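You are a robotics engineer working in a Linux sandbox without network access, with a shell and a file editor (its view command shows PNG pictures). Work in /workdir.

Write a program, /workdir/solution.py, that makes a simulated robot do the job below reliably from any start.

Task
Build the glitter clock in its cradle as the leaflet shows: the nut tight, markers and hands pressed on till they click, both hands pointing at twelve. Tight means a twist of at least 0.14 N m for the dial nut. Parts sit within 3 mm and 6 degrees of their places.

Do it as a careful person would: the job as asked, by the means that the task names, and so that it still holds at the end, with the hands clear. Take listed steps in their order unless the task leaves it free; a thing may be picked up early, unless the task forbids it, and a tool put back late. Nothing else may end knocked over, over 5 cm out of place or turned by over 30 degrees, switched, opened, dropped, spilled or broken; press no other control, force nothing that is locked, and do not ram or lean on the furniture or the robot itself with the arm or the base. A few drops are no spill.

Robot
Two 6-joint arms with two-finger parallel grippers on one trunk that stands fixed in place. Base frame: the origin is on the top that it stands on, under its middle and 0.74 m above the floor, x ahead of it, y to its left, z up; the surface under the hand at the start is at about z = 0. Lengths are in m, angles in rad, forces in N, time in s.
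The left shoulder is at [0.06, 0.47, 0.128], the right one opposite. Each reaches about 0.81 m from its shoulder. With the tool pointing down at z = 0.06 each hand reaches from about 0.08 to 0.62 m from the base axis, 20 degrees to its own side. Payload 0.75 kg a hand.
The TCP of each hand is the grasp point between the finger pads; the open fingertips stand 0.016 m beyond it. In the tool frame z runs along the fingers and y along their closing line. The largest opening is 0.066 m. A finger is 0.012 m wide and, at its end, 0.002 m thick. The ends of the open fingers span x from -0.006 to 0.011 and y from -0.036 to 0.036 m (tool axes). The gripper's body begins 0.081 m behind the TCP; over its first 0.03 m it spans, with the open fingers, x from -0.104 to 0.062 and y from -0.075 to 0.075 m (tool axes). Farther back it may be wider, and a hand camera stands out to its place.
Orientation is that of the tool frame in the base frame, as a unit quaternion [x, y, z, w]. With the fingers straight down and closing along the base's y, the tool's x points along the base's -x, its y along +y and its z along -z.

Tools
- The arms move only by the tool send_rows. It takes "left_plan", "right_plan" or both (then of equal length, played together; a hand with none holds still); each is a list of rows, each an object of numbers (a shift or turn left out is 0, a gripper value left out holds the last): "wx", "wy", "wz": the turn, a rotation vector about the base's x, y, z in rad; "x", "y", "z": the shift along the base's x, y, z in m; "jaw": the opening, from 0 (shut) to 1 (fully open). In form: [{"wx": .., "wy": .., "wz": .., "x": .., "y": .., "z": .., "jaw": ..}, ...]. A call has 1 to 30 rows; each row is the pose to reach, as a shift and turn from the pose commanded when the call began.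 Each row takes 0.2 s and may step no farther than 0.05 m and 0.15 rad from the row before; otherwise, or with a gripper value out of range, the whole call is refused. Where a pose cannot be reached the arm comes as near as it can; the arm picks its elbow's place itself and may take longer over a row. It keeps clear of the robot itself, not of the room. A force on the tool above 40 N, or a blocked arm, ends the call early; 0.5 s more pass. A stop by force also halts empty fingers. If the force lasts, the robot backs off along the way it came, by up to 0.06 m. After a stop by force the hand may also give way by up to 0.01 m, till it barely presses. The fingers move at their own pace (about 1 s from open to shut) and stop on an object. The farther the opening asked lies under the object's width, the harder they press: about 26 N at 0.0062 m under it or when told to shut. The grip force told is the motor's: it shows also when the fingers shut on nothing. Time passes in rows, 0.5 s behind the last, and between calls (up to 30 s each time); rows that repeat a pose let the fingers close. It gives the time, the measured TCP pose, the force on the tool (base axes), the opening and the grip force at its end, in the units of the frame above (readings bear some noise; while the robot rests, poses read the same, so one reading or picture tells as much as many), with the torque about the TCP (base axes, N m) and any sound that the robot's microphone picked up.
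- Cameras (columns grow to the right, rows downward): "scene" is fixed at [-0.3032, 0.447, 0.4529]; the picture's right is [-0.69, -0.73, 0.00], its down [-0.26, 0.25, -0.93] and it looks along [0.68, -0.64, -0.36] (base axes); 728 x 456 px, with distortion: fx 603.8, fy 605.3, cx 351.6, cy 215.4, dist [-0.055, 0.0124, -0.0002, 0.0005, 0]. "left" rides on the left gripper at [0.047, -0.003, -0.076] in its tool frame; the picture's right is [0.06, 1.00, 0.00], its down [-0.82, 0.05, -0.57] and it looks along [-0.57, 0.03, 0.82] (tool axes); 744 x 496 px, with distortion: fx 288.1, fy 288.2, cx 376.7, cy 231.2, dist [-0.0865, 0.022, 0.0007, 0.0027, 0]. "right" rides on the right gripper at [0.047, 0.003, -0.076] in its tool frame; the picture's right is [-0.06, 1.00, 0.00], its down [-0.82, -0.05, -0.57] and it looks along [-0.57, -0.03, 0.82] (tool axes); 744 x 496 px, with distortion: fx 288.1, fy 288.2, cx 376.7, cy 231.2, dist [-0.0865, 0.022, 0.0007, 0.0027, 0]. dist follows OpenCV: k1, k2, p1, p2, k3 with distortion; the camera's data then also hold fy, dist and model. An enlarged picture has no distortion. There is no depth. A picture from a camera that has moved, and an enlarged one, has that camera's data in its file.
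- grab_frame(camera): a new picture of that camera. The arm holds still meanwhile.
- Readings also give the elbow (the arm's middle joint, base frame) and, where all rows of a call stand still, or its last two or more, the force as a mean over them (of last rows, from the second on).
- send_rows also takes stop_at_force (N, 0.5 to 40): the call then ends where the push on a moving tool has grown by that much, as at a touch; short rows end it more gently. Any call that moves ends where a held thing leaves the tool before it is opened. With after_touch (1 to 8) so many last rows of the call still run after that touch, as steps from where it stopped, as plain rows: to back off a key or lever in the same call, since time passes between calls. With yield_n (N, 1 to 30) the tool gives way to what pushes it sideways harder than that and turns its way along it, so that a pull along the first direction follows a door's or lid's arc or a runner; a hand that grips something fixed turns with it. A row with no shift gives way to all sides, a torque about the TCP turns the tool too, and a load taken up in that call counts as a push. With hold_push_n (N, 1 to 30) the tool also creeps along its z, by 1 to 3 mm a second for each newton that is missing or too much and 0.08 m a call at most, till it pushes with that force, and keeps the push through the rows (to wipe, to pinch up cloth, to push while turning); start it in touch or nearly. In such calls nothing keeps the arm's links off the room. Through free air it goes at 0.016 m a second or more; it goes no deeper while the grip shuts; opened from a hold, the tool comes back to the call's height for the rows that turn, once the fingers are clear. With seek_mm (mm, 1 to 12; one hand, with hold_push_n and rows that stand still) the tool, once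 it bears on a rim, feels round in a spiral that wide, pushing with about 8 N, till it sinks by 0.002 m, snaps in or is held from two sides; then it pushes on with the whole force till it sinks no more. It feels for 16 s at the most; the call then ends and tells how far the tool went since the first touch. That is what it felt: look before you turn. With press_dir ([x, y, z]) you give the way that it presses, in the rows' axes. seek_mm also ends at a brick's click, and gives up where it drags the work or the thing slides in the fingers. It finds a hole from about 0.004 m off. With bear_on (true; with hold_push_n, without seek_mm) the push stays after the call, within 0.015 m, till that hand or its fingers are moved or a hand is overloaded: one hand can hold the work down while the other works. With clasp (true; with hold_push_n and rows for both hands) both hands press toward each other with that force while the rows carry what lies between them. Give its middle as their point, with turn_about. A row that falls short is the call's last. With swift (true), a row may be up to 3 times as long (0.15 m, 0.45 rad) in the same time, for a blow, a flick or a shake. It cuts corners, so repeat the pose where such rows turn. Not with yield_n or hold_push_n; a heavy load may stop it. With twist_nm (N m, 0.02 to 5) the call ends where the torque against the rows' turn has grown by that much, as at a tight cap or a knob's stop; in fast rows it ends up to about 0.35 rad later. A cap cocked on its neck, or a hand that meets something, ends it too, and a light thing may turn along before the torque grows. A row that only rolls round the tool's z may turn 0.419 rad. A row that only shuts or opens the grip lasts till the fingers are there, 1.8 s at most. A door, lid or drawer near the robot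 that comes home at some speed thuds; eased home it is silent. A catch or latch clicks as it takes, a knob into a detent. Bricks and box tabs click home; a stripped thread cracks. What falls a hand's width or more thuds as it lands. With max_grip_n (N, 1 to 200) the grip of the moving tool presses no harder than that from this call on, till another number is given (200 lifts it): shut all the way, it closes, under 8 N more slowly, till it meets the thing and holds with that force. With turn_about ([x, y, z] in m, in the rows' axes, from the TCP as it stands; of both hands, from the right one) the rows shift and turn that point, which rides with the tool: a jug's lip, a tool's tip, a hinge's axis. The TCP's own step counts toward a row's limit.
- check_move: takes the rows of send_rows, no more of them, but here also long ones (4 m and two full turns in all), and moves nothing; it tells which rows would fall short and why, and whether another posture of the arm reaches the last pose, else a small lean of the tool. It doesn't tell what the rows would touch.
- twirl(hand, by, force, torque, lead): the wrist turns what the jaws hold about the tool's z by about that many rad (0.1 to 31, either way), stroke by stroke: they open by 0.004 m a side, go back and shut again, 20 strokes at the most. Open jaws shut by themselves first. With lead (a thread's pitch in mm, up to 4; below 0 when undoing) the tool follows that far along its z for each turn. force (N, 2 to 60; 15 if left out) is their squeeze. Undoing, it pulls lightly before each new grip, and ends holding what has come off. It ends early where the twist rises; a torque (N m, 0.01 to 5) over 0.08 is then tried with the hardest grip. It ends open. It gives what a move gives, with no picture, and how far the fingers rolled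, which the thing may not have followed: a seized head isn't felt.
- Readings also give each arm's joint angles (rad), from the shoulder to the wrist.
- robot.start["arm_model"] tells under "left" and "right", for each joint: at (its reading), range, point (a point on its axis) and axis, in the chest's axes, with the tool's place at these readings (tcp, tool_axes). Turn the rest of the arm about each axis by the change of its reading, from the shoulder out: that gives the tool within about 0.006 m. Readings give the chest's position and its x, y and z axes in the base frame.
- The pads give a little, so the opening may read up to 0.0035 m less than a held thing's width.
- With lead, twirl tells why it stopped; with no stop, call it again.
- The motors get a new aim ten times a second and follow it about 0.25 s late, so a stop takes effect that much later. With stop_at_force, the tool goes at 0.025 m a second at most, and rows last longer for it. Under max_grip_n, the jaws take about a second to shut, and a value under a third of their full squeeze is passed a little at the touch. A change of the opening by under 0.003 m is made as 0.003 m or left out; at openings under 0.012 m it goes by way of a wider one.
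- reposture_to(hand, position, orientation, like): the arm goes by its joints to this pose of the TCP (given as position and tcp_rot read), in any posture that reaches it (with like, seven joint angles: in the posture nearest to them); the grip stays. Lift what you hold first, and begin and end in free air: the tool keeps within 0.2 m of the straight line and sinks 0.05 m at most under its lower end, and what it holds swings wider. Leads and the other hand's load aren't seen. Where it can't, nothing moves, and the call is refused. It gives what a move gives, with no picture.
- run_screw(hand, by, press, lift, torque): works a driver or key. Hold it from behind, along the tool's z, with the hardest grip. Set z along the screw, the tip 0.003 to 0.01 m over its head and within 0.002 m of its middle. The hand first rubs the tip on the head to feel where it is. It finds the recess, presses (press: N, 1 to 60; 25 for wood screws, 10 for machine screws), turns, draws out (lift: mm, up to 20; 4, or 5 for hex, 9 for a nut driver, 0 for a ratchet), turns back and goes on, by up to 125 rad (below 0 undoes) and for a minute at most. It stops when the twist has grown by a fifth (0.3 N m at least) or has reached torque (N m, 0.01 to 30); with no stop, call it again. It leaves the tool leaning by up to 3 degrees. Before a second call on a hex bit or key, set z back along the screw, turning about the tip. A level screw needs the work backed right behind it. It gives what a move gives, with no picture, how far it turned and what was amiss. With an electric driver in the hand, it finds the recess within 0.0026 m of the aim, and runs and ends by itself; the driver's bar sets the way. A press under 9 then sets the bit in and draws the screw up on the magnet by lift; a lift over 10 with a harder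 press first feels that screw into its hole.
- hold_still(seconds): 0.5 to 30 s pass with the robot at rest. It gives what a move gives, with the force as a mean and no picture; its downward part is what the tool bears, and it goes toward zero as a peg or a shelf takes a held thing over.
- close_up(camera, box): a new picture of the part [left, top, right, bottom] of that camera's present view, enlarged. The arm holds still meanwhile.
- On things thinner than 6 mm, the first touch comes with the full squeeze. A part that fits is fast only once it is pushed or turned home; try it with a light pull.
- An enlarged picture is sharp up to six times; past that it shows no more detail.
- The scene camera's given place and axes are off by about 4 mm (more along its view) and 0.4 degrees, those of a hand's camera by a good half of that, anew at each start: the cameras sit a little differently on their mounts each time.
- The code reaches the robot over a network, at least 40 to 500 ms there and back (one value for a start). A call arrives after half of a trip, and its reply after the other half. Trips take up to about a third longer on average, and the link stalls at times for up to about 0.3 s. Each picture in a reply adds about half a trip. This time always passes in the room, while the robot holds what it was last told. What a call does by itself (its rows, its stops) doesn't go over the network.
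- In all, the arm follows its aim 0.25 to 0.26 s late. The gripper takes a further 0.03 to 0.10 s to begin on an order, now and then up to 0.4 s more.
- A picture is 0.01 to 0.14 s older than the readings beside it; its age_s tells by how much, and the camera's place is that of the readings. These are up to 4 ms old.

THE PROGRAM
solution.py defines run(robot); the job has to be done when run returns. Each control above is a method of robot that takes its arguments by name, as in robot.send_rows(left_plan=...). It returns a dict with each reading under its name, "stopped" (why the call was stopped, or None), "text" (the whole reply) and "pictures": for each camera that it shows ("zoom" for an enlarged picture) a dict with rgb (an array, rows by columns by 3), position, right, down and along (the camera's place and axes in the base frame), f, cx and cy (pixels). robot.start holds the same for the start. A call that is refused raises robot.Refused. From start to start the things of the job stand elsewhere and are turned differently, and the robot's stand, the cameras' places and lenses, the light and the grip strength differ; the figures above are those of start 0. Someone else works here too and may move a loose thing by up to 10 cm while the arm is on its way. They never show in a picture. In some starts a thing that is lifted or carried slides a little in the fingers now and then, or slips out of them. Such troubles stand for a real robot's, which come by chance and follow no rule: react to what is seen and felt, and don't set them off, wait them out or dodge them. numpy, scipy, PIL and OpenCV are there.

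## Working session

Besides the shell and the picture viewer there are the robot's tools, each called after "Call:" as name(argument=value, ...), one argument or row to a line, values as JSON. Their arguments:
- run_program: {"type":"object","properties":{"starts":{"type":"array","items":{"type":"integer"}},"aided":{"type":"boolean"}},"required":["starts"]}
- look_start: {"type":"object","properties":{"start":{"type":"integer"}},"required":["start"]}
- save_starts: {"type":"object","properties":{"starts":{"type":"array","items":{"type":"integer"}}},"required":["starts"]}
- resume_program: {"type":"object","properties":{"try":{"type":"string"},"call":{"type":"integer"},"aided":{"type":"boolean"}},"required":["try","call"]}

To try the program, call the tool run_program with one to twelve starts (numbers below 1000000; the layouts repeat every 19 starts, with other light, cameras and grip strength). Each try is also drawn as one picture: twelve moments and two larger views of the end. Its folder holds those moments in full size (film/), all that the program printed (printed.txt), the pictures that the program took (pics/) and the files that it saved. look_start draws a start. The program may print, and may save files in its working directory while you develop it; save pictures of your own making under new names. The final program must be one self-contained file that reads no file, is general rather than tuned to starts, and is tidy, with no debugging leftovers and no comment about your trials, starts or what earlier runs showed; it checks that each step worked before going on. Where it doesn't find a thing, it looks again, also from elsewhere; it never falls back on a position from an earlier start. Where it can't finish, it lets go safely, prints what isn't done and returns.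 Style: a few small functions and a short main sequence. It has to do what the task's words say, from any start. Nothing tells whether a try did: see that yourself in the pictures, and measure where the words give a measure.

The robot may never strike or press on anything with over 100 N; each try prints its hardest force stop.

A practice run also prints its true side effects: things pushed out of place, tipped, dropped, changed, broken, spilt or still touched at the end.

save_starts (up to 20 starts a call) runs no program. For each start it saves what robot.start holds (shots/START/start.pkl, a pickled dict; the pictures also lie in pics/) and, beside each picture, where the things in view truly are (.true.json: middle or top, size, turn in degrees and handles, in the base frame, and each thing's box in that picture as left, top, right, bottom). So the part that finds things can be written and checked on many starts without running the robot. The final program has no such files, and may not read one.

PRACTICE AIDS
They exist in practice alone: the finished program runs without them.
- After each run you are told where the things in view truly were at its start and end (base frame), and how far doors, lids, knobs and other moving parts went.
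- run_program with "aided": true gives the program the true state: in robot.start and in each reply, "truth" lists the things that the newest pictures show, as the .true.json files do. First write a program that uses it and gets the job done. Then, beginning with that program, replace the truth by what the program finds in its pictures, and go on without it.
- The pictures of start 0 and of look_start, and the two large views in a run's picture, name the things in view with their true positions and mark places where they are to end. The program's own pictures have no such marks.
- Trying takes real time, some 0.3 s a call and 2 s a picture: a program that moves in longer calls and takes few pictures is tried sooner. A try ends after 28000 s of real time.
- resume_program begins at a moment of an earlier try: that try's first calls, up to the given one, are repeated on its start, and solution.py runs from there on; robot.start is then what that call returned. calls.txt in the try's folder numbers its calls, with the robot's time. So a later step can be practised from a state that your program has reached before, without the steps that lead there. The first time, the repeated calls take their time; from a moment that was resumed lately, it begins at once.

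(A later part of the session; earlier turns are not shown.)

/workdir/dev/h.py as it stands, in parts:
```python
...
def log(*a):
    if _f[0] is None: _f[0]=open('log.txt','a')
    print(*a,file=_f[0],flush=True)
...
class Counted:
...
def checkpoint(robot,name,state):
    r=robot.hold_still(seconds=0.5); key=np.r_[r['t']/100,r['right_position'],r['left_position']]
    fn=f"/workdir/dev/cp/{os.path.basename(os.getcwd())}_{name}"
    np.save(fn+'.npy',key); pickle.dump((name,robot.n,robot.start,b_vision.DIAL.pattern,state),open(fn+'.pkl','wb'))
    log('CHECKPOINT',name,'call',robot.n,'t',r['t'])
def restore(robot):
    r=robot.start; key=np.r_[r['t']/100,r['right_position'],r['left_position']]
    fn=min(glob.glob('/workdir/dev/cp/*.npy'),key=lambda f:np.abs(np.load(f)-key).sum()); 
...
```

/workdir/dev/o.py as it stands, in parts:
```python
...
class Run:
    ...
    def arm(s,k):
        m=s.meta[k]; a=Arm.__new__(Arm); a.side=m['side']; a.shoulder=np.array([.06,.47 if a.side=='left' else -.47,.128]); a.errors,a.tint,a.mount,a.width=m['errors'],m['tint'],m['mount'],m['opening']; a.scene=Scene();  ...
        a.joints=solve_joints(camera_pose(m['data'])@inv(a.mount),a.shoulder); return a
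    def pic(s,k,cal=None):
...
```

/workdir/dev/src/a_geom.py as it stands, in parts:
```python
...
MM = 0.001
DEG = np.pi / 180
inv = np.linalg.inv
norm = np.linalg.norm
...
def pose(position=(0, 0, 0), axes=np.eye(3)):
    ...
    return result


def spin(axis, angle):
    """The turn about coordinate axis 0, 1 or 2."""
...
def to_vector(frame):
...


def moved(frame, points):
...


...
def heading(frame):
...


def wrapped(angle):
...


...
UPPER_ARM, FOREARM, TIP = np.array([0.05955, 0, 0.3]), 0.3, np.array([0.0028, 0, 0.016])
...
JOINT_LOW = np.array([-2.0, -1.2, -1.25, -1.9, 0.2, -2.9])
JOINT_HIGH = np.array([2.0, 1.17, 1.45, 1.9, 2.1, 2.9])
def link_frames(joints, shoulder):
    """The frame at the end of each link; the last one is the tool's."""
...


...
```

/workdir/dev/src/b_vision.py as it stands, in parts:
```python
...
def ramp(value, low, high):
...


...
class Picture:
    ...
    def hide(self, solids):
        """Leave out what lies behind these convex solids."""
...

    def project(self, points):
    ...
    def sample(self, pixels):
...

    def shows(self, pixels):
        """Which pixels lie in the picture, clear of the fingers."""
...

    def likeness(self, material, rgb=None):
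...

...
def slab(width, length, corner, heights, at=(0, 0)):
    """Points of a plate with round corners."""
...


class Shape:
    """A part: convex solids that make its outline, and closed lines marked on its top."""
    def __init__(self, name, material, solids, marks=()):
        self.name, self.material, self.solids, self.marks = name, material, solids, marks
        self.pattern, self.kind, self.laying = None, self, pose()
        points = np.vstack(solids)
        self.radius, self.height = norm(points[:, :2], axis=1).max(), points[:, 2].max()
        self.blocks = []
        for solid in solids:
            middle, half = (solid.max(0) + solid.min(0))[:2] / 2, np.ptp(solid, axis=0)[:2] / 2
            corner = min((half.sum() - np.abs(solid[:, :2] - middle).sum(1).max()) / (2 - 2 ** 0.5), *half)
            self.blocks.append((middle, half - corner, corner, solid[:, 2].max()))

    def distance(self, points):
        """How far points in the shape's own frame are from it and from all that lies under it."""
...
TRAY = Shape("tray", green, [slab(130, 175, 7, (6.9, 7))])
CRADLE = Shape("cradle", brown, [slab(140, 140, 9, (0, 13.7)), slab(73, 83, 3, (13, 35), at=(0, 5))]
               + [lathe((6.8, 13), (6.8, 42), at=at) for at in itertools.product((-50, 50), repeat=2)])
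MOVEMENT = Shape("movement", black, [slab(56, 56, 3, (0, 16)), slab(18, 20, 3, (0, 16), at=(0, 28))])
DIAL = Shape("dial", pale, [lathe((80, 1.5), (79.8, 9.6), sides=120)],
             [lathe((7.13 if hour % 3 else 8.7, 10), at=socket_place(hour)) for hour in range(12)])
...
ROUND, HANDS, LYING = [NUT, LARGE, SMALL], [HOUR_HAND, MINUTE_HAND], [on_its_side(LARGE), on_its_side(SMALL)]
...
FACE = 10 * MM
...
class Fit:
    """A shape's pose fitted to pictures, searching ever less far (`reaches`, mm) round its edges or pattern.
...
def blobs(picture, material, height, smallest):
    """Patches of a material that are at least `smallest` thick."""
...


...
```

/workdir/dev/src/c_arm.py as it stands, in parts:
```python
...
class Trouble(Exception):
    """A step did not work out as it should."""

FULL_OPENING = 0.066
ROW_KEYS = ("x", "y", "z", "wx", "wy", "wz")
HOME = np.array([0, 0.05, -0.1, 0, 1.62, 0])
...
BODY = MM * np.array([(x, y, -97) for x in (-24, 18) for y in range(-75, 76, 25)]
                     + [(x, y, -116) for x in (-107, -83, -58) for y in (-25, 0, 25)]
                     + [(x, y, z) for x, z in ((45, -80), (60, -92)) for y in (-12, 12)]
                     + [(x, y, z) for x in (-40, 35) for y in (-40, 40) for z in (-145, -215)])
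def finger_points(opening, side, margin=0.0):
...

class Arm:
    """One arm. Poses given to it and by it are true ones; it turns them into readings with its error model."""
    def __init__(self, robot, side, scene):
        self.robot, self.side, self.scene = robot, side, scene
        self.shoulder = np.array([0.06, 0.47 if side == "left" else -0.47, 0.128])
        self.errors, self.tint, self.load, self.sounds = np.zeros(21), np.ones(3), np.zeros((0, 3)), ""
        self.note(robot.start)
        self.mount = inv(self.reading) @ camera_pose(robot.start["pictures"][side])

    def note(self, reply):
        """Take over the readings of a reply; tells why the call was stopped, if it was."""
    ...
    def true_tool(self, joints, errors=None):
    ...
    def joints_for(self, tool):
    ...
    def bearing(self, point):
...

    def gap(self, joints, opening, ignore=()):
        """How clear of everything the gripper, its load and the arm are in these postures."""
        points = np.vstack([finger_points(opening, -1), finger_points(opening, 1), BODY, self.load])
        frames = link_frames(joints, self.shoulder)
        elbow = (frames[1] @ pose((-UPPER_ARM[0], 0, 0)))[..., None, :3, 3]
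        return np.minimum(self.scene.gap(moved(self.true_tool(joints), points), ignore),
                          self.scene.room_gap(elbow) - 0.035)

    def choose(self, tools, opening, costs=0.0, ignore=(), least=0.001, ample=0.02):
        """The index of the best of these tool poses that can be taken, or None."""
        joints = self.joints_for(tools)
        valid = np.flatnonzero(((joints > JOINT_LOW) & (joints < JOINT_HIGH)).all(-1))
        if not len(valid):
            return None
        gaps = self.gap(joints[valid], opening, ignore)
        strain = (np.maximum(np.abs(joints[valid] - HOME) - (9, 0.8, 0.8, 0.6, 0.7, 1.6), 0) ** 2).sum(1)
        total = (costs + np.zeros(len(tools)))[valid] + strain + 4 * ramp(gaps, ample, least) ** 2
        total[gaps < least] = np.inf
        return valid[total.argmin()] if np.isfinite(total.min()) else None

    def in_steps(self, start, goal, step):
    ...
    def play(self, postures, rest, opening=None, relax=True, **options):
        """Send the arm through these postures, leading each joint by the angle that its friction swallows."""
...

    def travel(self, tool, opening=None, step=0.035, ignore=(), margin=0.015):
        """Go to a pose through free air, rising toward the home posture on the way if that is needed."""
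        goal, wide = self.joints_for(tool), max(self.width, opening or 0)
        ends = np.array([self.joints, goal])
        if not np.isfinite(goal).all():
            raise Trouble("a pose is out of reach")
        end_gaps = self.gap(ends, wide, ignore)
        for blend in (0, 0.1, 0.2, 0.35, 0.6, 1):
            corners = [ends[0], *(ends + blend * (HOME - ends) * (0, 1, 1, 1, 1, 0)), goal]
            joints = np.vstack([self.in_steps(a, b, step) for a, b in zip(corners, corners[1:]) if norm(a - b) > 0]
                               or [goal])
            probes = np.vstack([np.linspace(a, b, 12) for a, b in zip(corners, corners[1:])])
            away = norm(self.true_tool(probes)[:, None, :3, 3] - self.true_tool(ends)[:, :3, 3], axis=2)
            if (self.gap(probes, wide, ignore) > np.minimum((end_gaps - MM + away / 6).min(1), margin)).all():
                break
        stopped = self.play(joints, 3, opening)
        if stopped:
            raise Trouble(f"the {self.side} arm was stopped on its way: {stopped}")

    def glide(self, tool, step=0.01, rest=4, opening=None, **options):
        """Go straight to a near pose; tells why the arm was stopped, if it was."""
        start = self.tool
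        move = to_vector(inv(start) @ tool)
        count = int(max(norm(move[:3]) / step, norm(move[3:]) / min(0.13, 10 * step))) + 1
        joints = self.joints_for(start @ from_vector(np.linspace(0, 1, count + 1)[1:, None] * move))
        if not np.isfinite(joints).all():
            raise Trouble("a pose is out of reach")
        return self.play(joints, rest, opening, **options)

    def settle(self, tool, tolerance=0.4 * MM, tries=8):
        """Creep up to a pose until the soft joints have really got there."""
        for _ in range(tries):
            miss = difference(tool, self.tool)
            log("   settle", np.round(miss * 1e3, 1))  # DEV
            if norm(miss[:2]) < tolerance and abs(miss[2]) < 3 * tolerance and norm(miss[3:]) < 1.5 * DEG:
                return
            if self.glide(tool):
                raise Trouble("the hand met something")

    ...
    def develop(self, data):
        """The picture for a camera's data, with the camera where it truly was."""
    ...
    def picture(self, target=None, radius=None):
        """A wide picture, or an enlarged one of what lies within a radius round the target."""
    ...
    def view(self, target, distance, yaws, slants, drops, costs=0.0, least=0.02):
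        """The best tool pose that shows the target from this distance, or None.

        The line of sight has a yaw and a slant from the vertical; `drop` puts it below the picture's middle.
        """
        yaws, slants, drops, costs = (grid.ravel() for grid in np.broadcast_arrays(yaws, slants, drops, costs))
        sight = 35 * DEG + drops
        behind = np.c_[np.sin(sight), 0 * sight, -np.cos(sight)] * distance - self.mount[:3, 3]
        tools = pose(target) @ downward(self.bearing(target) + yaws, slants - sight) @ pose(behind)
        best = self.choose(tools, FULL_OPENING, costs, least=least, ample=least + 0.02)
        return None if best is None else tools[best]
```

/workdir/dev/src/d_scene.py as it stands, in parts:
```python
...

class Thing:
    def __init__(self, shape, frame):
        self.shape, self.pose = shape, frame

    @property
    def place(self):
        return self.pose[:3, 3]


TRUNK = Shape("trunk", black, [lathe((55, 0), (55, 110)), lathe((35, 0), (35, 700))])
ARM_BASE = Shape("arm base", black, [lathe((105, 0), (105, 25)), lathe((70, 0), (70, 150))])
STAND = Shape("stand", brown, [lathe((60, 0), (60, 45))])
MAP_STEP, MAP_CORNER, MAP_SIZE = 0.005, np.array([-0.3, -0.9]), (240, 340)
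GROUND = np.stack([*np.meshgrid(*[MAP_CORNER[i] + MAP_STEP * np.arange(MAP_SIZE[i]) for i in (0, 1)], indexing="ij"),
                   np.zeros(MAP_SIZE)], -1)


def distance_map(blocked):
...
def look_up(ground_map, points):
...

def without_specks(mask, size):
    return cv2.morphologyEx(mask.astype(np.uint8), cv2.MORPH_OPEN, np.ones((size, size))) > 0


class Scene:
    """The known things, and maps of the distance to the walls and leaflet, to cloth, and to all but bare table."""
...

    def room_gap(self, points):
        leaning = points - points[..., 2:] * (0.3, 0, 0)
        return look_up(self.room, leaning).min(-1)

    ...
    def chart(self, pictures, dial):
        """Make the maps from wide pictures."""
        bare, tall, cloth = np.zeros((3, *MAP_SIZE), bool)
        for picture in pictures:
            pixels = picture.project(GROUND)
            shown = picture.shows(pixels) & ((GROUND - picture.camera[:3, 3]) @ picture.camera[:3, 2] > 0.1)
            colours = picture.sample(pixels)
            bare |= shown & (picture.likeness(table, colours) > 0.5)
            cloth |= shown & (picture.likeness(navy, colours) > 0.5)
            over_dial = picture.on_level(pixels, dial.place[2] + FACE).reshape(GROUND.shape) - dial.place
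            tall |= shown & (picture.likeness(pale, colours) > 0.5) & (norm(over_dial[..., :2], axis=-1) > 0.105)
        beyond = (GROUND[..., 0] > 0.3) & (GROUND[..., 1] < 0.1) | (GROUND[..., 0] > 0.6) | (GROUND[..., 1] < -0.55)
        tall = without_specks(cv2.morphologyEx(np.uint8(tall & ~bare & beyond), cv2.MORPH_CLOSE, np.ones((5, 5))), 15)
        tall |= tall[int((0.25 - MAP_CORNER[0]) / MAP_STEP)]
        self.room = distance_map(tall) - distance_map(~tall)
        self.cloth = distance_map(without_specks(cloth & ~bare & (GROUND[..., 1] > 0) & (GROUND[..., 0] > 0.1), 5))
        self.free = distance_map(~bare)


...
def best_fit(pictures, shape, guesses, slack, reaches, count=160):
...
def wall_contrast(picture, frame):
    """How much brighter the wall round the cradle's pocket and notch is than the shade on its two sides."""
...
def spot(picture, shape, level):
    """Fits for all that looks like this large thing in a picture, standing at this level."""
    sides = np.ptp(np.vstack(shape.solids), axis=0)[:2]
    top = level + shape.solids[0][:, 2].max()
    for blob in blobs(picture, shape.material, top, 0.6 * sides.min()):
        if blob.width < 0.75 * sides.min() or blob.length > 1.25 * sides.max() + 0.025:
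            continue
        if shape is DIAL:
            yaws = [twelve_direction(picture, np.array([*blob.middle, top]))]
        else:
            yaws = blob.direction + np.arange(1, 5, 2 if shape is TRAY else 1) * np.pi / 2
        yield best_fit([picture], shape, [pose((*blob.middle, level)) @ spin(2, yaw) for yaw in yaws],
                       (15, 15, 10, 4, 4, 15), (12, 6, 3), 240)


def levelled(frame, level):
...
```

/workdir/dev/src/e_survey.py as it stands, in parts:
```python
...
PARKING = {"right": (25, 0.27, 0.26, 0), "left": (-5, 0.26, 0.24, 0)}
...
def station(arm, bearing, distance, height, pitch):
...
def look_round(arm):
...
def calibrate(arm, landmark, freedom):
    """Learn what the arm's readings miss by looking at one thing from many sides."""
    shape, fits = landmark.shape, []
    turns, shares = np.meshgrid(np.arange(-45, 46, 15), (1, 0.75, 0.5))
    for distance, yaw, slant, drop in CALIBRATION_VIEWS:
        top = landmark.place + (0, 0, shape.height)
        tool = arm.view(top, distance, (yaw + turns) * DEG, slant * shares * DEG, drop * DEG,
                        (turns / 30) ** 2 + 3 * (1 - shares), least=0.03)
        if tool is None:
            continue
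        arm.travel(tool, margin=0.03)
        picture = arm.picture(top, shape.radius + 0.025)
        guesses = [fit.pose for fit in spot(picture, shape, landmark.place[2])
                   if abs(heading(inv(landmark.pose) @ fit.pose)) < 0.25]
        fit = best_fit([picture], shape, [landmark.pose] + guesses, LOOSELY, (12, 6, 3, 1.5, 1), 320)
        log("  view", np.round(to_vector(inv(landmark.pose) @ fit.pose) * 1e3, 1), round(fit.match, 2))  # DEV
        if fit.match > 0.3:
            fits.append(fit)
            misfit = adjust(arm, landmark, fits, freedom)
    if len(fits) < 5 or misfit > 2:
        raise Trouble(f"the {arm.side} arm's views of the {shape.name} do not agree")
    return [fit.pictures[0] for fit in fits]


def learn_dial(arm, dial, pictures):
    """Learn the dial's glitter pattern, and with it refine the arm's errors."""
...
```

View /tmp/m1.png

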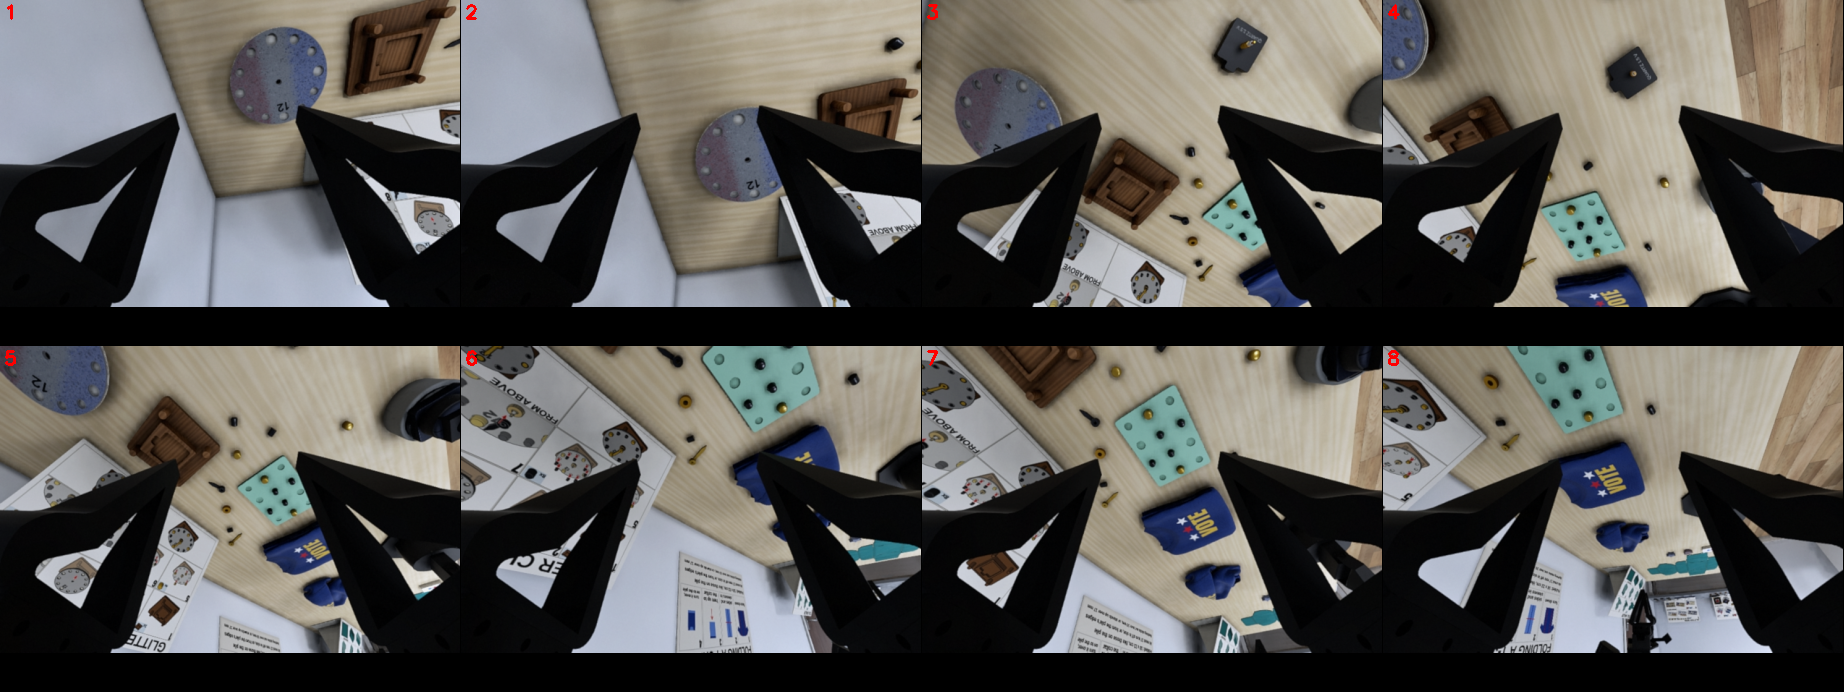

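```bash
cd /workdir/dev && python3 - <<'E'
p='src/b_vision.py'; s=open(p).read()
s=s.replace('''        self.radius, self.height = norm(points[:, :2], axis=1).max(), points[:, 2].max()
''','''        self.radius, self.height = norm(points[:, :2], axis=1).max(), points[:, 2].max()
        self.middle, self.size = (points.max(0) + points.min(0)) / 2, np.ptp(points, axis=0)
''')
open(p,'w').write(s)

p='src/d_scene.py'; s=open(p).read()
s=s.replace('''class Thing:
    def __init__(self, shape, frame):
        self.shape, self.pose = shape, frame

    @property
    def place(self):
        return self.pose[:3, 3]
''','''class Thing:
    """Something in the scene: `sure` once it was seen from close by, `fitted` once it is part of the clock."""

    def __init__(self, shape, frame, sure=False):
        self.shape, self.pose, self.sure, self.fitted = shape, frame, sure, False

    @property
    def place(self):
        return self.pose[:3, 3]

    @property
    def middle(self):
        return (self.pose @ pose(self.shape.middle))[:3, 3]

    def solids(self, margin=0.0):
        return [moved(self.pose, solid + margin * np.sign(solid - solid.mean(0))) for solid in self.shape.solids]
''')
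s=s.replace('''    def room_gap(self, points):''','''    def the(self, shape):
        return next((thing for thing in self.things if thing.shape is shape), None)

    def loose(self):
        return [thing for thing in self.things if thing.shape.radius < 0.1 and thing.shape not in BIG and not thing.fitted]

    def level(self, place):
        """The height of what a small thing rests on at this place."""
        for shape, top in ((DIAL, FACE), (TRAY, 5 * MM)):
            thing = self.the(shape)
            if thing and shape.distance(moved(inv(thing.pose), np.array([[*place[:2], thing.place[2]]])))[0] < 0:
                return thing.place[2] + top
        return 0.0

    def room_gap(self, points):''')
s=s.replace("thing.shape.radius < 0.1 and ","")
s=s.replace('''MAP_STEP, MAP_CORNER''','''BIG = [TRAY, CRADLE, MOVEMENT, DIAL]
MAP_STEP, MAP_CORNER''',1)
s=s.replace('''    sides = np.ptp(np.vstack(shape.solids), axis=0)[:2]
''','''    sides = shape.size[:2]
''')
open(p,'w').write(s)

p='src/c_arm.py'; s=open(p).read()
s=s.replace('''    def choose(self, tools, opening, costs=0.0, ignore=(), least=0.001, ample=0.02):
        """The index of the best of these tool poses that can be taken, or None."""
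        joints = self.joints_for(tools)
        valid = np.flatnonzero(((joints > JOINT_LOW) & (joints < JOINT_HIGH)).all(-1))
        if not len(valid):
            return None
        gaps = self.gap(joints[valid], opening, ignore)
        strain = (np.maximum(np.abs(joints[valid] - HOME) - (9, 0.8, 0.8, 0.6, 0.7, 1.6), 0) ** 2).sum(1)
        total = (costs + np.zeros(len(tools)))[valid] + strain + 4 * ramp(gaps, ample, least) ** 2
        total[gaps < least] = np.inf
        return valid[total.argmin()] if np.isfinite(total.min()) else None
''','''    def awkwardness(self, tools, opening, ignore=(), least=0.0005, ample=0.008):
        """How strained or cramped each of these tool poses is; infinite where it cannot be taken."""
        joints, total = self.joints_for(tools), np.full(tools.shape[:-2], np.inf)
        valid = ((joints > JOINT_LOW) & (joints < JOINT_HIGH)).all(-1)
        if valid.any():
            gaps = self.gap(joints[valid], opening, ignore)
            strain = (np.maximum(np.abs(joints[valid] - HOME) - (9, 0.8, 0.8, 0.6, 0.7, 1.6), 0) ** 2).sum(1)
            total[valid] = np.where(gaps < least, np.inf, strain + 4 * ramp(gaps, ample, least) ** 2)
        return total
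''')
s=s.replace('''        best = self.choose(tools, FULL_OPENING, costs, least=least, ample=least + 0.02)
        return None if best is None else tools[best]''','''        costs = costs + self.awkwardness(tools, FULL_OPENING, least=least, ample=least + 0.02)
        return tools[costs.argmin()] if np.isfinite(costs.min()) else None''')
s=s.replace('''    def gap(self, joints, opening, ignore=()):
        """How clear of everything the gripper, its load and the arm are in these postures."""
        points = np.vstack([finger_points(opening, -1), finger_points(opening, 1), BODY, self.load])
        frames = link_frames(joints, self.shoulder)
        elbow = (frames[1] @ pose((-UPPER_ARM[0], 0, 0)))[..., None, :3, 3]
        return np.minimum(self.scene.gap(moved(self.true_tool(joints), points), ignore),
                          self.scene.room_gap(elbow) - 0.035)
''','''    def points(self, joints, opening):
        """Points all over the gripper and what it holds, in these postures."""
        load = [moved(self.hold, solid[::1 + len(solid) // 40]) for solid in self.load.solids] if self.load else []
        return moved(self.true_tool(joints), np.vstack([finger_points(opening, -1), finger_points(opening, 1), BODY, *load]))

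    def gap(self, joints, opening, ignore=()):
        """How clear of everything the gripper, its load and the arm are in these postures."""
        elbow = (link_frames(joints, self.shoulder)[1] @ pose((-UPPER_ARM[0], 0, 0)))[..., None, :3, 3]
        return np.minimum(self.scene.gap(self.points(joints, opening), ignore), self.scene.room_gap(elbow) - 0.035)
''')
s=s.replace('''        self.errors, self.tint, self.load, self.sounds = np.zeros(21), np.ones(3), np.zeros((0, 3)), ""
''','''        self.errors, self.tint, self.calibrated = np.zeros(21), np.ones(3), False
        self.load = self.hold = None
''')
a=s.index('    def travel('); b=s.index('    def glide(')
s=s[:a]+'''    def travel(self, tool, opening=None, step=0.035, margin=0.015):
        """Go to a pose through free air, rising toward the home posture on the way if that is needed."""
        ends, wide = np.array([self.joints, self.joints_for(tool)]), max(self.width, opening or 0)
        if not np.isfinite(ends).all():
            raise Trouble("a pose is out of reach")
        for blend in (0, 0.1, 0.2, 0.35, 0.6, 1):
            corners = [ends[0], *(ends + blend * (HOME - ends) * (0, 1, 1, 1, 1, 0)), ends[1]]
            probes = np.vstack([np.linspace(a, b, 12) for a, b in zip(corners, corners[1:])])
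            gaps, heights = self.gap(probes, wide), self.points(probes, wide)[..., 2].min(1)
            away = norm(self.true_tool(probes)[:, None, :2, 3] - self.true_tool(ends)[:, :2, 3], axis=2)
            if ((gaps > np.minimum((gaps[[0, -1]] - MM + away / 6).min(1), margin))
                    & (heights > np.minimum((heights[[0, -1]] - 5 * MM + away / 2).min(1), SAFE_HEIGHT))).all():
                break
        legs = [self.in_steps(a, b, step) for a, b in zip(corners, corners[1:]) if norm(a - b) > 0]
        stopped = self.play(np.vstack(legs or [ends[1]]), 3, opening)
        if stopped:
            raise Trouble(f"the {self.side} arm was stopped on its way: {stopped}")

'''+s[b:]
s=s.replace("FULL_OPENING = 0.066\n","FULL_OPENING, SAFE_HEIGHT = 0.066, 0.065\n")
s=s.replace("def settle(self, tool, tolerance=0.4 * MM, tries=8):","def settle(self, tool, tolerance=0.7 * MM, tries=5):")
open(p,'w').write(s)

p='src/e_survey.py'; s=open(p).read()
s=s.replace('''    return [fit.pictures[0] for fit in fits]
''','''    arm.calibrated = True
    return [fit.pictures[0] for fit in fits]
''')
open(p,'w').write(s)
p='o.py'; s=open(p).read()
s=s.replace("a.load=np.zeros((0,3))","a.load=a.hold=None")
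open(p,'w').write(s)
E
cat > src/f_parts.py <<'E'
from e_survey import *  # DEV


# ---------------------------------------------------------------- finding the parts

def look_at(arm, target, distance, yaw, slant):
    """Bring the hand's camera as near to this view of the target as the arm allows."""
    turns, slants, distances = np.arange(-90, 91, 15)[:, None, None], np.array([0, -12, 12, 24])[:, None], (1, 1.3, 1.8)
    for factor in distances:
        tool = arm.view(target, distance * factor, yaw + turns * DEG, (slant + slants) * DEG,
                        np.array([8, 20]) * DEG, (turns / 30) ** 2 + (slants / 12) ** 2 + np.array([0, 0.7]), 0.025)
        if tool is not None:
            return arm.travel(tool)
    raise Trouble(f"the {arm.side} hand cannot get a view")


def in_plain_view(picture, thing):
    sight = thing.middle - picture.camera[:3, 3]
    pixels = picture.project(np.vstack(thing.solids(4 * MM)))
    return norm(sight[:2]) < -1.15 * sight[2] and norm(sight) < 0.5 and picture.shows(pixels).all()


def still_there(picture, thing):
    points = moved(thing.pose, thing.shape.solids[0] * 0.6 + thing.shape.solids[0].mean(0) * 0.4)
    return picture.likeness(thing.shape.material, picture.sample(picture.project(points)[None])).mean() > 0.15


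def sightings(scene, picture):
    """A box round each gold or black patch on the table that is of the size of a small part."""
    for material in (gold, black):
        for blob in blobs(picture, material, 8 * MM, 7 * MM):
            place = np.array([*blob.middle, 0])
            if (blob.whole and 9 * MM < blob.width < 0.032 and blob.length < 0.075 and place[0] > -0.03
                    and min(look_up(scene.room, place), look_up(scene.cloth, place)) > 0.004):
                box = slab(blob.length / MM, blob.width / MM, 0.45 * blob.width / MM, (0, 16))
                yield Thing(Shape("unknown", material, [box]), pose(place) @ spin(2, blob.direction))


def notice(scene, picture):
    """Bring the list of loose small things up to date with a wide picture."""
    for thing in scene.fixed + scene.things:
        if thing.shape is not TRAY and thing not in scene.loose():
            picture.hide(thing.solids(4 * MM))
    for thing in scene.loose():
        if in_plain_view(picture, thing) and not (thing.sure and still_there(picture, thing)):
            scene.things.remove(thing)
    for new in sightings(scene, picture):
        if all(old.shape.distance(moved(inv(old.pose), new.place[None]))[0] > 5 * MM for old in scene.loose()
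               if old.shape.material is new.shape.material):
            scene.things.append(new)


def fine_match(pictures, shape, frame):
    return np.mean([Fit([picture], shape, frame, (1, 1, 1, 3, 3, 3), (1, 0.5, 0.4)).match for picture in pictures])


def recognise(pictures, thing, level):
    """The part and pose that explain best what these close pictures show of a thing, and how well."""
    slack, found = (5, 5, 1.5, 10 if level else 1, 1, 25), []
    for shape in ROUND + HANDS + LYING:
        if shape.material is not thing.shape.material:
            continue
        count = 1 if shape in ROUND else 4
        guesses = [pose((*thing.middle[:2], level)) @ spin(2, heading(thing.pose) + 2 * np.pi * turn / count)
                   @ pose(-shape.middle * (1, 1, 0)) for turn in np.arange(0, count, 0.5 if shape in LYING else 1)]
        fit = best_fit(pictures, shape, guesses, slack, (6, 4, 2.5, 1.5, 1), 80)
        frames = [fit.pose, fit.pose @ spin(2, np.pi)] if shape in LYING else [fit.pose]
        found += [(fine_match(pictures, shape, frame), shape, frame) for frame in frames]
    log("   recognise", [(entry[1].name, round(entry[0], 2)) for entry in found])  # DEV
    return max(found, key=lambda entry: entry[0])


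def examine(arm, thing):
    """Look at a small thing from close by and from several sides, to settle what it is and how it lies."""
    scene, pictures, target, material = arm.scene, [], thing.middle, thing.shape.material
    for yaw in (-55 * DEG, 55 * DEG):
        look_at(arm, target, 0.2, yaw, 30)
        notice(scene, arm.picture())
        near = [other for other in scene.loose() if other.shape.material is material and norm(other.middle - target) < 0.03]
        if not near:
            return None
        thing = min(near, key=lambda other: norm(other.middle - target))
        pictures.append(arm.picture(thing.middle, thing.shape.size.max() / 2 + 0.012))
    match, shape, frame = recognise(pictures, thing, scene.level(thing.middle))
    if shape in LYING:
        across = wrapped(2 * (heading(frame) - arm.bearing(target))) / 2
        look_at(arm, frame[:3, 3], 0.18, across, 30)
        pictures.append(arm.picture(thing.middle, 0.02))
        match, shape, frame = recognise(pictures, thing, scene.level(thing.middle))
    if match > 0.45:
        thing.shape, thing.pose = shape, frame
    thing.sure = True
    log("  examined", thing.shape.name, np.round(thing.middle * 1e3, 1), round(heading(thing.pose) / DEG), round(match, 2))  # DEV
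    return thing


def spot_best(scene, pictures, shape, level):
    fits = [fit for picture in pictures for fit in spot(picture, shape, level)
            if fit.match > 0.45 and look_up(scene.room, fit.pose[:3, 3]) > 0.02]
    return max(fits, key=lambda fit: fit.support * fit.match, default=None)


def measure(arm, thing):
    """Look at the cradle, the movement or the dial from two sides, and settle its pose; tells if it is there."""
    shape, pictures = thing.shape, []
    for yaw in (-55 * DEG, 55 * DEG):
        look_at(arm, thing.middle, shape.radius + 0.14, yaw, 15)
        wide = arm.picture()
        fit = spot_best(arm.scene, [wide], shape, thing.place[2])
        if fit is None:
            return False
        if norm(fit.pose[:2, 3] - thing.place[:2]) > 0.006:
            pictures = []
        thing.pose = levelled(fit.pose, thing.place[2])
        notice(arm.scene, wide)
        pictures.append(arm.picture(thing.middle, shape.radius + 0.02))
    guesses = [thing.pose @ spin(2, turn * np.pi / 2) for turn in range(1 if shape is DIAL else 4)]
    fit = best_fit(pictures, shape, guesses, (10, 10, 1, 0.5, 0.5, 10), (8, 4, 2, 1), 300)
    thing.pose, thing.sure = fit.pose, fit.match > 0.4
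    if shape is CRADLE:
        thing.pose = max((fit.pose @ spin(2, turn * np.pi / 2) for turn in range(4)),
                         key=lambda frame: sum(wall_contrast(picture, frame) for picture in pictures))
    log("  measured", shape.name, np.round(thing.place * 1e3, 1), round(heading(thing.pose) / DEG, 1), round(fit.match, 2))  # DEV
    return thing.sure
E
cat > x1.py <<'E'
import sys; sys.path.insert(0,'/workdir/dev')
from h import *
from f_parts import *
def begin(robot):
    robot=Counted(robot)
    if robot.start['t']>1:
        name,st,r=restore(robot); st['L'].note(r); st['R'].note(r); return robot,name,st
    scene=Scene(); L,R=Arm(robot,'left',scene),Arm(robot,'right',scene); t0=time.process_time()
    L.travel(station(L,*PARKING['left']))
    S=look_round(R)
    def find(shape,level):
        f=spot_best(scene,S,shape,level); log(shape.name,to_vector(f.pose),f.match)
        t=Thing(shape,levelled(f.pose,level)); scene.things.append(t); return t
    dial=find(DIAL,.045); scene.chart(S,dial)
    P=calibrate(R,dial,.02); learn_dial(R,dial,P); log(R.errors*1e3,to_vector(dial.pose))
    S=[R.develop(p.data) for p in S]; scene.chart(S,dial)
    cradle,movement,tray=find(CRADLE,0),find(MOVEMENT,0),find(TRAY,0)
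    scene.fixed.append(Thing(STAND,levelled(dial.pose,0)))
    for p in S: notice(scene,p)
    for t in scene.loose(): log(t.shape.material.__name__,t.place*1e3,t.shape.size*1e3)
    st=dict(scene=scene,L=L,R=R,dial=dial,cradle=cradle,movement=movement,tray=tray)
    checkpoint(robot,'cal',st); return robot,'cal',st
E
cat > ../solution.py <<'E'
import sys; sys.path.insert(0,'/workdir/dev')
from x1 import *
def run(robot):
    robot,name,st=begin(robot); globals().update(st)
    while True:
        c=[t for t in scene.loose() if not t.sure]
        if not c or robot.t>500: break
        t=min(c,key=lambda t:norm(t.place-R.tool[:3,3]))
        try: r=examine(R,t)
        except Trouble as e: log('TROUBLE',e); t.sure=True
    for t in(cradle,movement):
        if not measure(R,t): measure(R,t)
    for t in scene.things: log('FINAL',t.shape.name,np.round(t.middle*1e3,1),round(heading(t.pose)/DEG))
    R.travel(station(R,*PARKING['right']))
    S=look_round(L); f=spot_best(scene,S,TRAY,0); log('tray by left',to_vector(f.pose),to_vector(tray.pose))
    calibrate(L,tray,.002); log(L.errors*1e3,to_vector(tray.pose))
    L.travel(station(L,*PARKING['left']))
    checkpoint(robot,'inv',st); log('cpu',time.process_time())
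E
export OMP_NUM_THREADS=1; cat > t20.py <<'E'
from o import *
r=Run('017'); S=[r.pic(k,22) for k in range(1,9)]; scene=Scene()
def find(shape,level):
    f=spot_best(scene,S,shape,level); t=Thing(shape,levelled(f.pose,level)); scene.things.append(t); return t
DIAL.pattern=None
dial=find(DIAL,.045); scene.chart(S,dial); find(CRADLE,0),find(MOVEMENT,0),find(TRAY,0)
for p in S:
    notice(scene,p); print(len(scene.loose()))
for t in scene.loose(): print(t.shape.material.__name__,t.place*1e3,t.shape.size*1e3)
E
python3 t20.py
```

```text
0
1
8
15
16
16
16
16
gold [350.657  294.6412   0.    ] [27.2548 14.2844 16.    ]
gold [117.1316 -50.7088   0.    ] [21.6378 13.5832 16.    ]
black [ 240.8954 -136.3184    0.    ] [15.5631 15.4116 16.    ]
black [ 283.9905 -198.5632    0.    ] [16.0792 14.0287 16.    ]
gold [313.4542 -55.4375   0.    ] [15.2857 15.0737 16.    ]
gold [ 322.4977 -141.6641    0.    ] [15.9644 15.5821 16.    ]
black [268.285  -10.2703   0.    ] [15.5023 14.1427 16.    ]
black [ 407.8034 -108.1471    0.    ] [40.9779 17.1246 16.    ]
gold [501.6015  69.0623   0.    ] [63.5235 14.4412 16.    ]
gold [313.8552  80.9618   0.    ] [18.4694 14.4063 16.    ]
gold [440.9342 -39.5598   0.    ] [23.2279 20.856  16.    ]
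black [483.7217  22.3938   0.    ] [22.7167 18.056  16.    ]
black [197.8144 109.6308   0.    ] [20.6034 12.3499 16.    ]
black [358.5973  35.0807   0.    ] [18.4754 14.6021 16.    ]
black [313.6208  34.957    0.    ] [16.1506 15.4563 16.    ]
black [313.4189 -10.4445   0.    ] [16.2718 15.1942 16.    ]
```

```bash
cd /workdir/dev && python3 - <<'E'
p='src/d_scene.py'; s=open(p).read()
s=s.replace('''def without_specks(mask, size):
    return cv2.morphologyEx(mask.astype(np.uint8), cv2.MORPH_OPEN, np.ones((size, size))) > 0
''','''def tidied(mask, holes, specks):
    closed = cv2.morphologyEx(mask.astype(np.uint8), cv2.MORPH_CLOSE, np.ones((holes, holes)))
    return cv2.morphologyEx(closed, cv2.MORPH_OPEN, np.ones((specks, specks))) > 0
''')
s=s.replace("tall = without_specks(cv2.morphologyEx(np.uint8(tall & ~bare & beyond), cv2.MORPH_CLOSE, np.ones((5, 5))), 15)","tall = tidied(tall & ~bare & beyond, 5, 15)")
s=s.replace("self.cloth = distance_map(without_specks(cloth & ~bare & (GROUND[..., 1] > 0) & (GROUND[..., 0] > 0.1), 5))","cloth = tidied(cloth & ~bare & (GROUND[..., 1] > 0) & (GROUND[..., 0] > 0.1), 1, 5)\n        self.cloth = distance_map(tidied(cloth, 13, 1))")
open(p,'w').write(s)
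E
export OMP_NUM_THREADS=1; python3 t20.py | tail -16 | head -3
```

```text
gold [350.657  294.6412   0.    ] [27.2548 14.2844 16.    ]
gold [117.1316 -50.7088   0.    ] [21.6378 13.5832 16.    ]
black [ 240.8954 -136.3184    0.    ] [15.5631 15.4116 16.    ]
```

Call:
run_program(
  starts=[0,1,15],
  aided=true,
)

```text
start 0: the program crashed; ended at 406 s after 233 calls; force stops 0; side effects: none; picture: runs/019_start0/film.png
truly, at the start (base frame, m): clock cradle middle [0.404, -0.241, 0.021], turned -178.0 degrees; clock movement middle [0.113, -0.256, 0.024], turned -76.0 degrees; glitter clock dial middle [0.408, -0.453, 0.05], turned -84.0 degrees; dial nut middle [0.437, -0.04, 0.005], turned -122.0 degrees; small hour marker middle [0.192, 0.111, 0.007], turned 105.0 degrees; small hour marker middle [0.308, 0.034, 0.012], turned -90.0 degrees; large hour marker middle [0.308, 0.079, 0.012], turned -90.0 degrees; small hour marker middle [0.353, 0.034, 0.012], turned -90.0 degrees; small hour marker middle [0.263, -0.011, 0.012], turned -90.0 degrees; large hour marker middle [0.308, -0.056, 0.012], turned -90.0 degrees; small hour marker middle [0.236, -0.134, 0.007], turned 20.0 degrees; small hour marker middle [0.308, -0.011, 0.012], turned -90.0 degrees; large hour marker middle [0.317, -0.142, 0.008], turned 90.0 degrees; small hour marker middle [0.482, 0.025, 0.007], turned -17.0 degrees; small hour marker middle [0.278, -0.198, 0.007], turned -131.0 degrees; large hour marker middle [0.113, -0.051, 0.008], turned 40.0 degrees
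truly, at the end (base frame, m): clock cradle middle [0.359, -0.293, 0.021], turned -176.0 degrees; clock movement middle [0.113, -0.256, 0.024], turned -76.0 degrees; glitter clock dial middle [0.408, -0.453, 0.05], turned -84.0 degrees; dial nut middle [0.437, -0.04, 0.005], turned -122.0 degrees; small hour marker middle [0.192, 0.111, 0.007], turned 105.0 degrees; small hour marker middle [0.308, 0.034, 0.012], turned -90.0 degrees; large hour marker middle [0.308, 0.079, 0.012], turned -90.0 degrees; small hour marker middle [0.353, 0.034, 0.012], turned -90.0 degrees; small hour marker middle [0.263, -0.011, 0.012], turned -90.0 degrees; large hour marker middle [0.308, -0.056, 0.012], turned -90.0 degrees; small hour marker middle [0.236, -0.134, 0.007], turned 20.0 degrees; small hour marker middle [0.308, -0.011, 0.012], turned -90.0 degrees; large hour marker middle [0.317, -0.142, 0.008], turned 90.0 degrees; small hour marker middle [0.482, 0.025, 0.007], turned -17.0 degrees; small hour marker middle [0.278, -0.198, 0.007], turned -131.0 degrees; large hour marker middle [0.113, -0.051, 0.008], turned 40.0 degrees
Traceback (most recent call last):
  File "solution.py", line 16, in run
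    calibrate(L,tray,.002); log(L.errors*1e3,to_vector(tray.pose))
    ~~~~~~~~~^^^^^^^^^^^^^
  File "/workdir/dev/src/e_survey.py", line 72, in calibrate
    raise Trouble(f"the {arm.side} arm's views of the {shape.name} do not agree")
c_arm.Trouble: the left arm's views of the tray do not agree

start 1: the program ran to its end; ended at 577 s after 361 calls; force stops 15, the hardest at 78 N; side effects: none; picture: runs/019_start1/film.png
truly, at the start (base frame, m): clock cradle middle [0.411, -0.211, 0.021], turned -12.0 degrees; clock movement middle [0.146, -0.276, 0.024], turned 57.0 degrees; glitter clock dial middle [0.349, -0.424, 0.05], turned -95.0 degrees; dial nut middle [0.481, -0.083, 0.005], turned 160.0 degrees; small hour marker middle [0.172, 0.055, 0.007], turned -145.0 degrees; small hour marker middle [0.308, 0.034, 0.012], turned -90.0 degrees; large hour marker middle [0.308, 0.079, 0.012], turned -90.0 degrees; small hour marker middle [0.353, 0.034, 0.012], turned -90.0 degrees; small hour marker middle [0.124, -0.111, 0.007], turned 24.0 degrees; large hour marker middle [0.273, -0.123, 0.008], turned -121.0 degrees; small hour marker middle [0.237, -0.162, 0.007], turned -11.0 degrees; small hour marker middle [0.299, -0.043, 0.013], turned 29.0 degrees; large hour marker middle [0.353, -0.011, 0.012], turned -90.0 degrees; small hour marker middle [0.4, 0.065, 0.007], turned 91.0 degrees; small hour marker middle [0.406, -0.09, 0.007], turned 102.0 degrees; large hour marker middle [0.263, 0.034, 0.012], turned -90.0 degrees
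truly, at the end (base frame, m): clock cradle middle [0.411, -0.211, 0.021], turned -12.0 degrees; clock movement middle [0.146, -0.276, 0.024], turned 57.0 degrees; glitter clock dial middle [0.349, -0.424, 0.05], turned -95.0 degrees; dial nut middle [0.481, -0.083, 0.005], turned 160.0 degrees; small hour marker middle [0.172, 0.055, 0.007], turned -145.0 degrees; small hour marker middle [0.308, 0.034, 0.012], turned -90.0 degrees; large hour marker middle [0.308, 0.079, 0.012], turned -90.0 degrees; small hour marker middle [0.353, 0.034, 0.012], turned -90.0 degrees; small hour marker middle [0.124, -0.111, 0.007], turned 24.0 degrees; large hour marker middle [0.273, -0.123, 0.008], turned -121.0 degrees; small hour marker middle [0.237, -0.162, 0.007], turned -11.0 degrees; small hour marker middle [0.299, -0.043, 0.013], turned 29.0 degrees; large hour marker middle [0.353, -0.011, 0.012], turned -90.0 degrees; small hour marker middle [0.4, 0.065, 0.007], turned 91.0 degrees; small hour marker middle [0.406, -0.09, 0.007], turned 102.0 degrees; large hour marker middle [0.263, 0.034, 0.012], turned -90.0 degrees

start 15: the program crashed; ended at 222 s after 148 calls; force stops 0; side effects: none; picture: runs/019_start15/film.png
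truly, at the start (base frame, m): clock cradle middle [0.364, -0.244, 0.021], turned -17.0 degrees; clock movement middle [0.216, -0.194, 0.024], turned -63.0 degrees; glitter clock dial middle [0.329, -0.451, 0.05], turned -108.0 degrees; dial nut middle [0.488, -0.137, 0.005], turned 138.0 degrees; small hour marker middle [0.095, 0.109, 0.007], turned -140.0 degrees; small hour marker middle [0.327, 0.024, 0.015], turned -89.0 degrees; large hour marker middle [0.308, 0.079, 0.012], turned -90.0 degrees; small hour marker middle [0.391, 0.043, 0.007], turned 84.0 degrees; small hour marker middle [0.112, -0.122, 0.007], turned 57.0 degrees; large hour marker middle [0.308, -0.056, 0.012], turned -90.0 degrees; small hour marker middle [0.209, -0.052, 0.007], turned -55.0 degrees; small hour marker middle [0.308, -0.011, 0.012], turned -90.0 degrees; large hour marker middle [0.428, -0.094, 0.008], turned -180.0 degrees; small hour marker middle [0.353, 0.079, 0.012], turned -90.0 degrees; small hour marker middle [0.363, -0.086, 0.007], turned 43.0 degrees; large hour marker middle [0.11, -0.005, 0.008], turned 117.0 degrees
truly, at the end (base frame, m): clock cradle middle [0.364, -0.244, 0.021], turned -17.0 degrees; clock movement middle [0.216, -0.194, 0.024], turned -63.0 degrees; glitter clock dial middle [0.329, -0.451, 0.05], turned -108.0 degrees; dial nut middle [0.488, -0.137, 0.005], turned 138.0 degrees; small hour marker middle [0.095, 0.109, 0.007], turned -140.0 degrees; small hour marker middle [0.327, 0.024, 0.015], turned -89.0 degrees; large hour marker middle [0.308, 0.079, 0.012], turned -90.0 degrees; small hour marker middle [0.391, 0.043, 0.007], turned 84.0 degrees; small hour marker middle [0.112, -0.122, 0.007], turned 57.0 degrees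; large hour marker middle [0.308, -0.056, 0.012], turned -90.0 degrees; small hour marker middle [0.209, -0.052, 0.007], turned -55.0 degrees; small hour marker middle [0.308, -0.011, 0.012], turned -90.0 degrees; large hour marker middle [0.428, -0.094, 0.008], turned -180.0 degrees; small hour marker middle [0.353, 0.079, 0.012], turned -90.0 degrees; small hour marker middle [0.363, -0.086, 0.007], turned 43.0 degrees; large hour marker middle [0.11, -0.005, 0.008], turned 117.0 degrees
Traceback (most recent call last):
  File "solution.py", line 9, in run
    try: r=examine(R,t)
           ~~~~~~~^^^^^
  File "/workdir/dev/src/f_parts.py", line 84, in examine
    match, shape, frame = recognise(pictures, thing, scene.level(thing.middle))
                          ~~~~~~~~~^^^^^^^^^^^^^^^^^^^^^^^^^^^^^^^^^^^^^^^^^^^^
  File "/workdir/dev/src/f_parts.py", line 66, in recognise
    fit = best_fit(pictures, shape, guesses, slack, (6, 4, 2.5, 1.5, 1), 80)
  File "/workdir/dev/src/d_scene.py", line 107, in best_fit
    return max((Fit(pictures, shape, guess, slack, reaches, count) for guess in guesses), key=lambda fit: fit.match)
  File "/workdir/dev/src/d_scene.py", line 107, in <genexpr>
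    return max((Fit(pictures, shape, guess, slack, reaches, count) for guess in guesses), key=lambda fit: fit.match)
                ~~~^^^^^^^^^^^^^^^^^^^^^^^^^^^^^^^^^^^^^^^^^^^^^^^
  File "/workdir/dev/src/b_vision.py", line 275, in __init__
    rows = np.vstack([self.equations(picture, reach, count) for picture in pictures])
                      ~~~~~~~~~~~~~~^^^^^^^^^^^^^^^^^^^^^^^
  File "/workdir/dev/src/b_vision.py", line 290, in equations
    points, normals, is_mark = contour(picture, self.shape, self.pose, count)
                               ~~~~~~~^^^^^^^^^^^^^^^^^^^^^^^^^^^^^^^^^^^^^^^
  File "/workdir/dev/src/b_vision.py", line 194, in contour
    along = np.interp(np.arange(spacing / 2, ends[-1], spacing), ends, np.arange(len(ends)))
                      ~~~~~~~~~^^^^^^^^^^^^^^^^^^^^^^^^^^^^^^^^
ValueError: arange: cannot compute length
```

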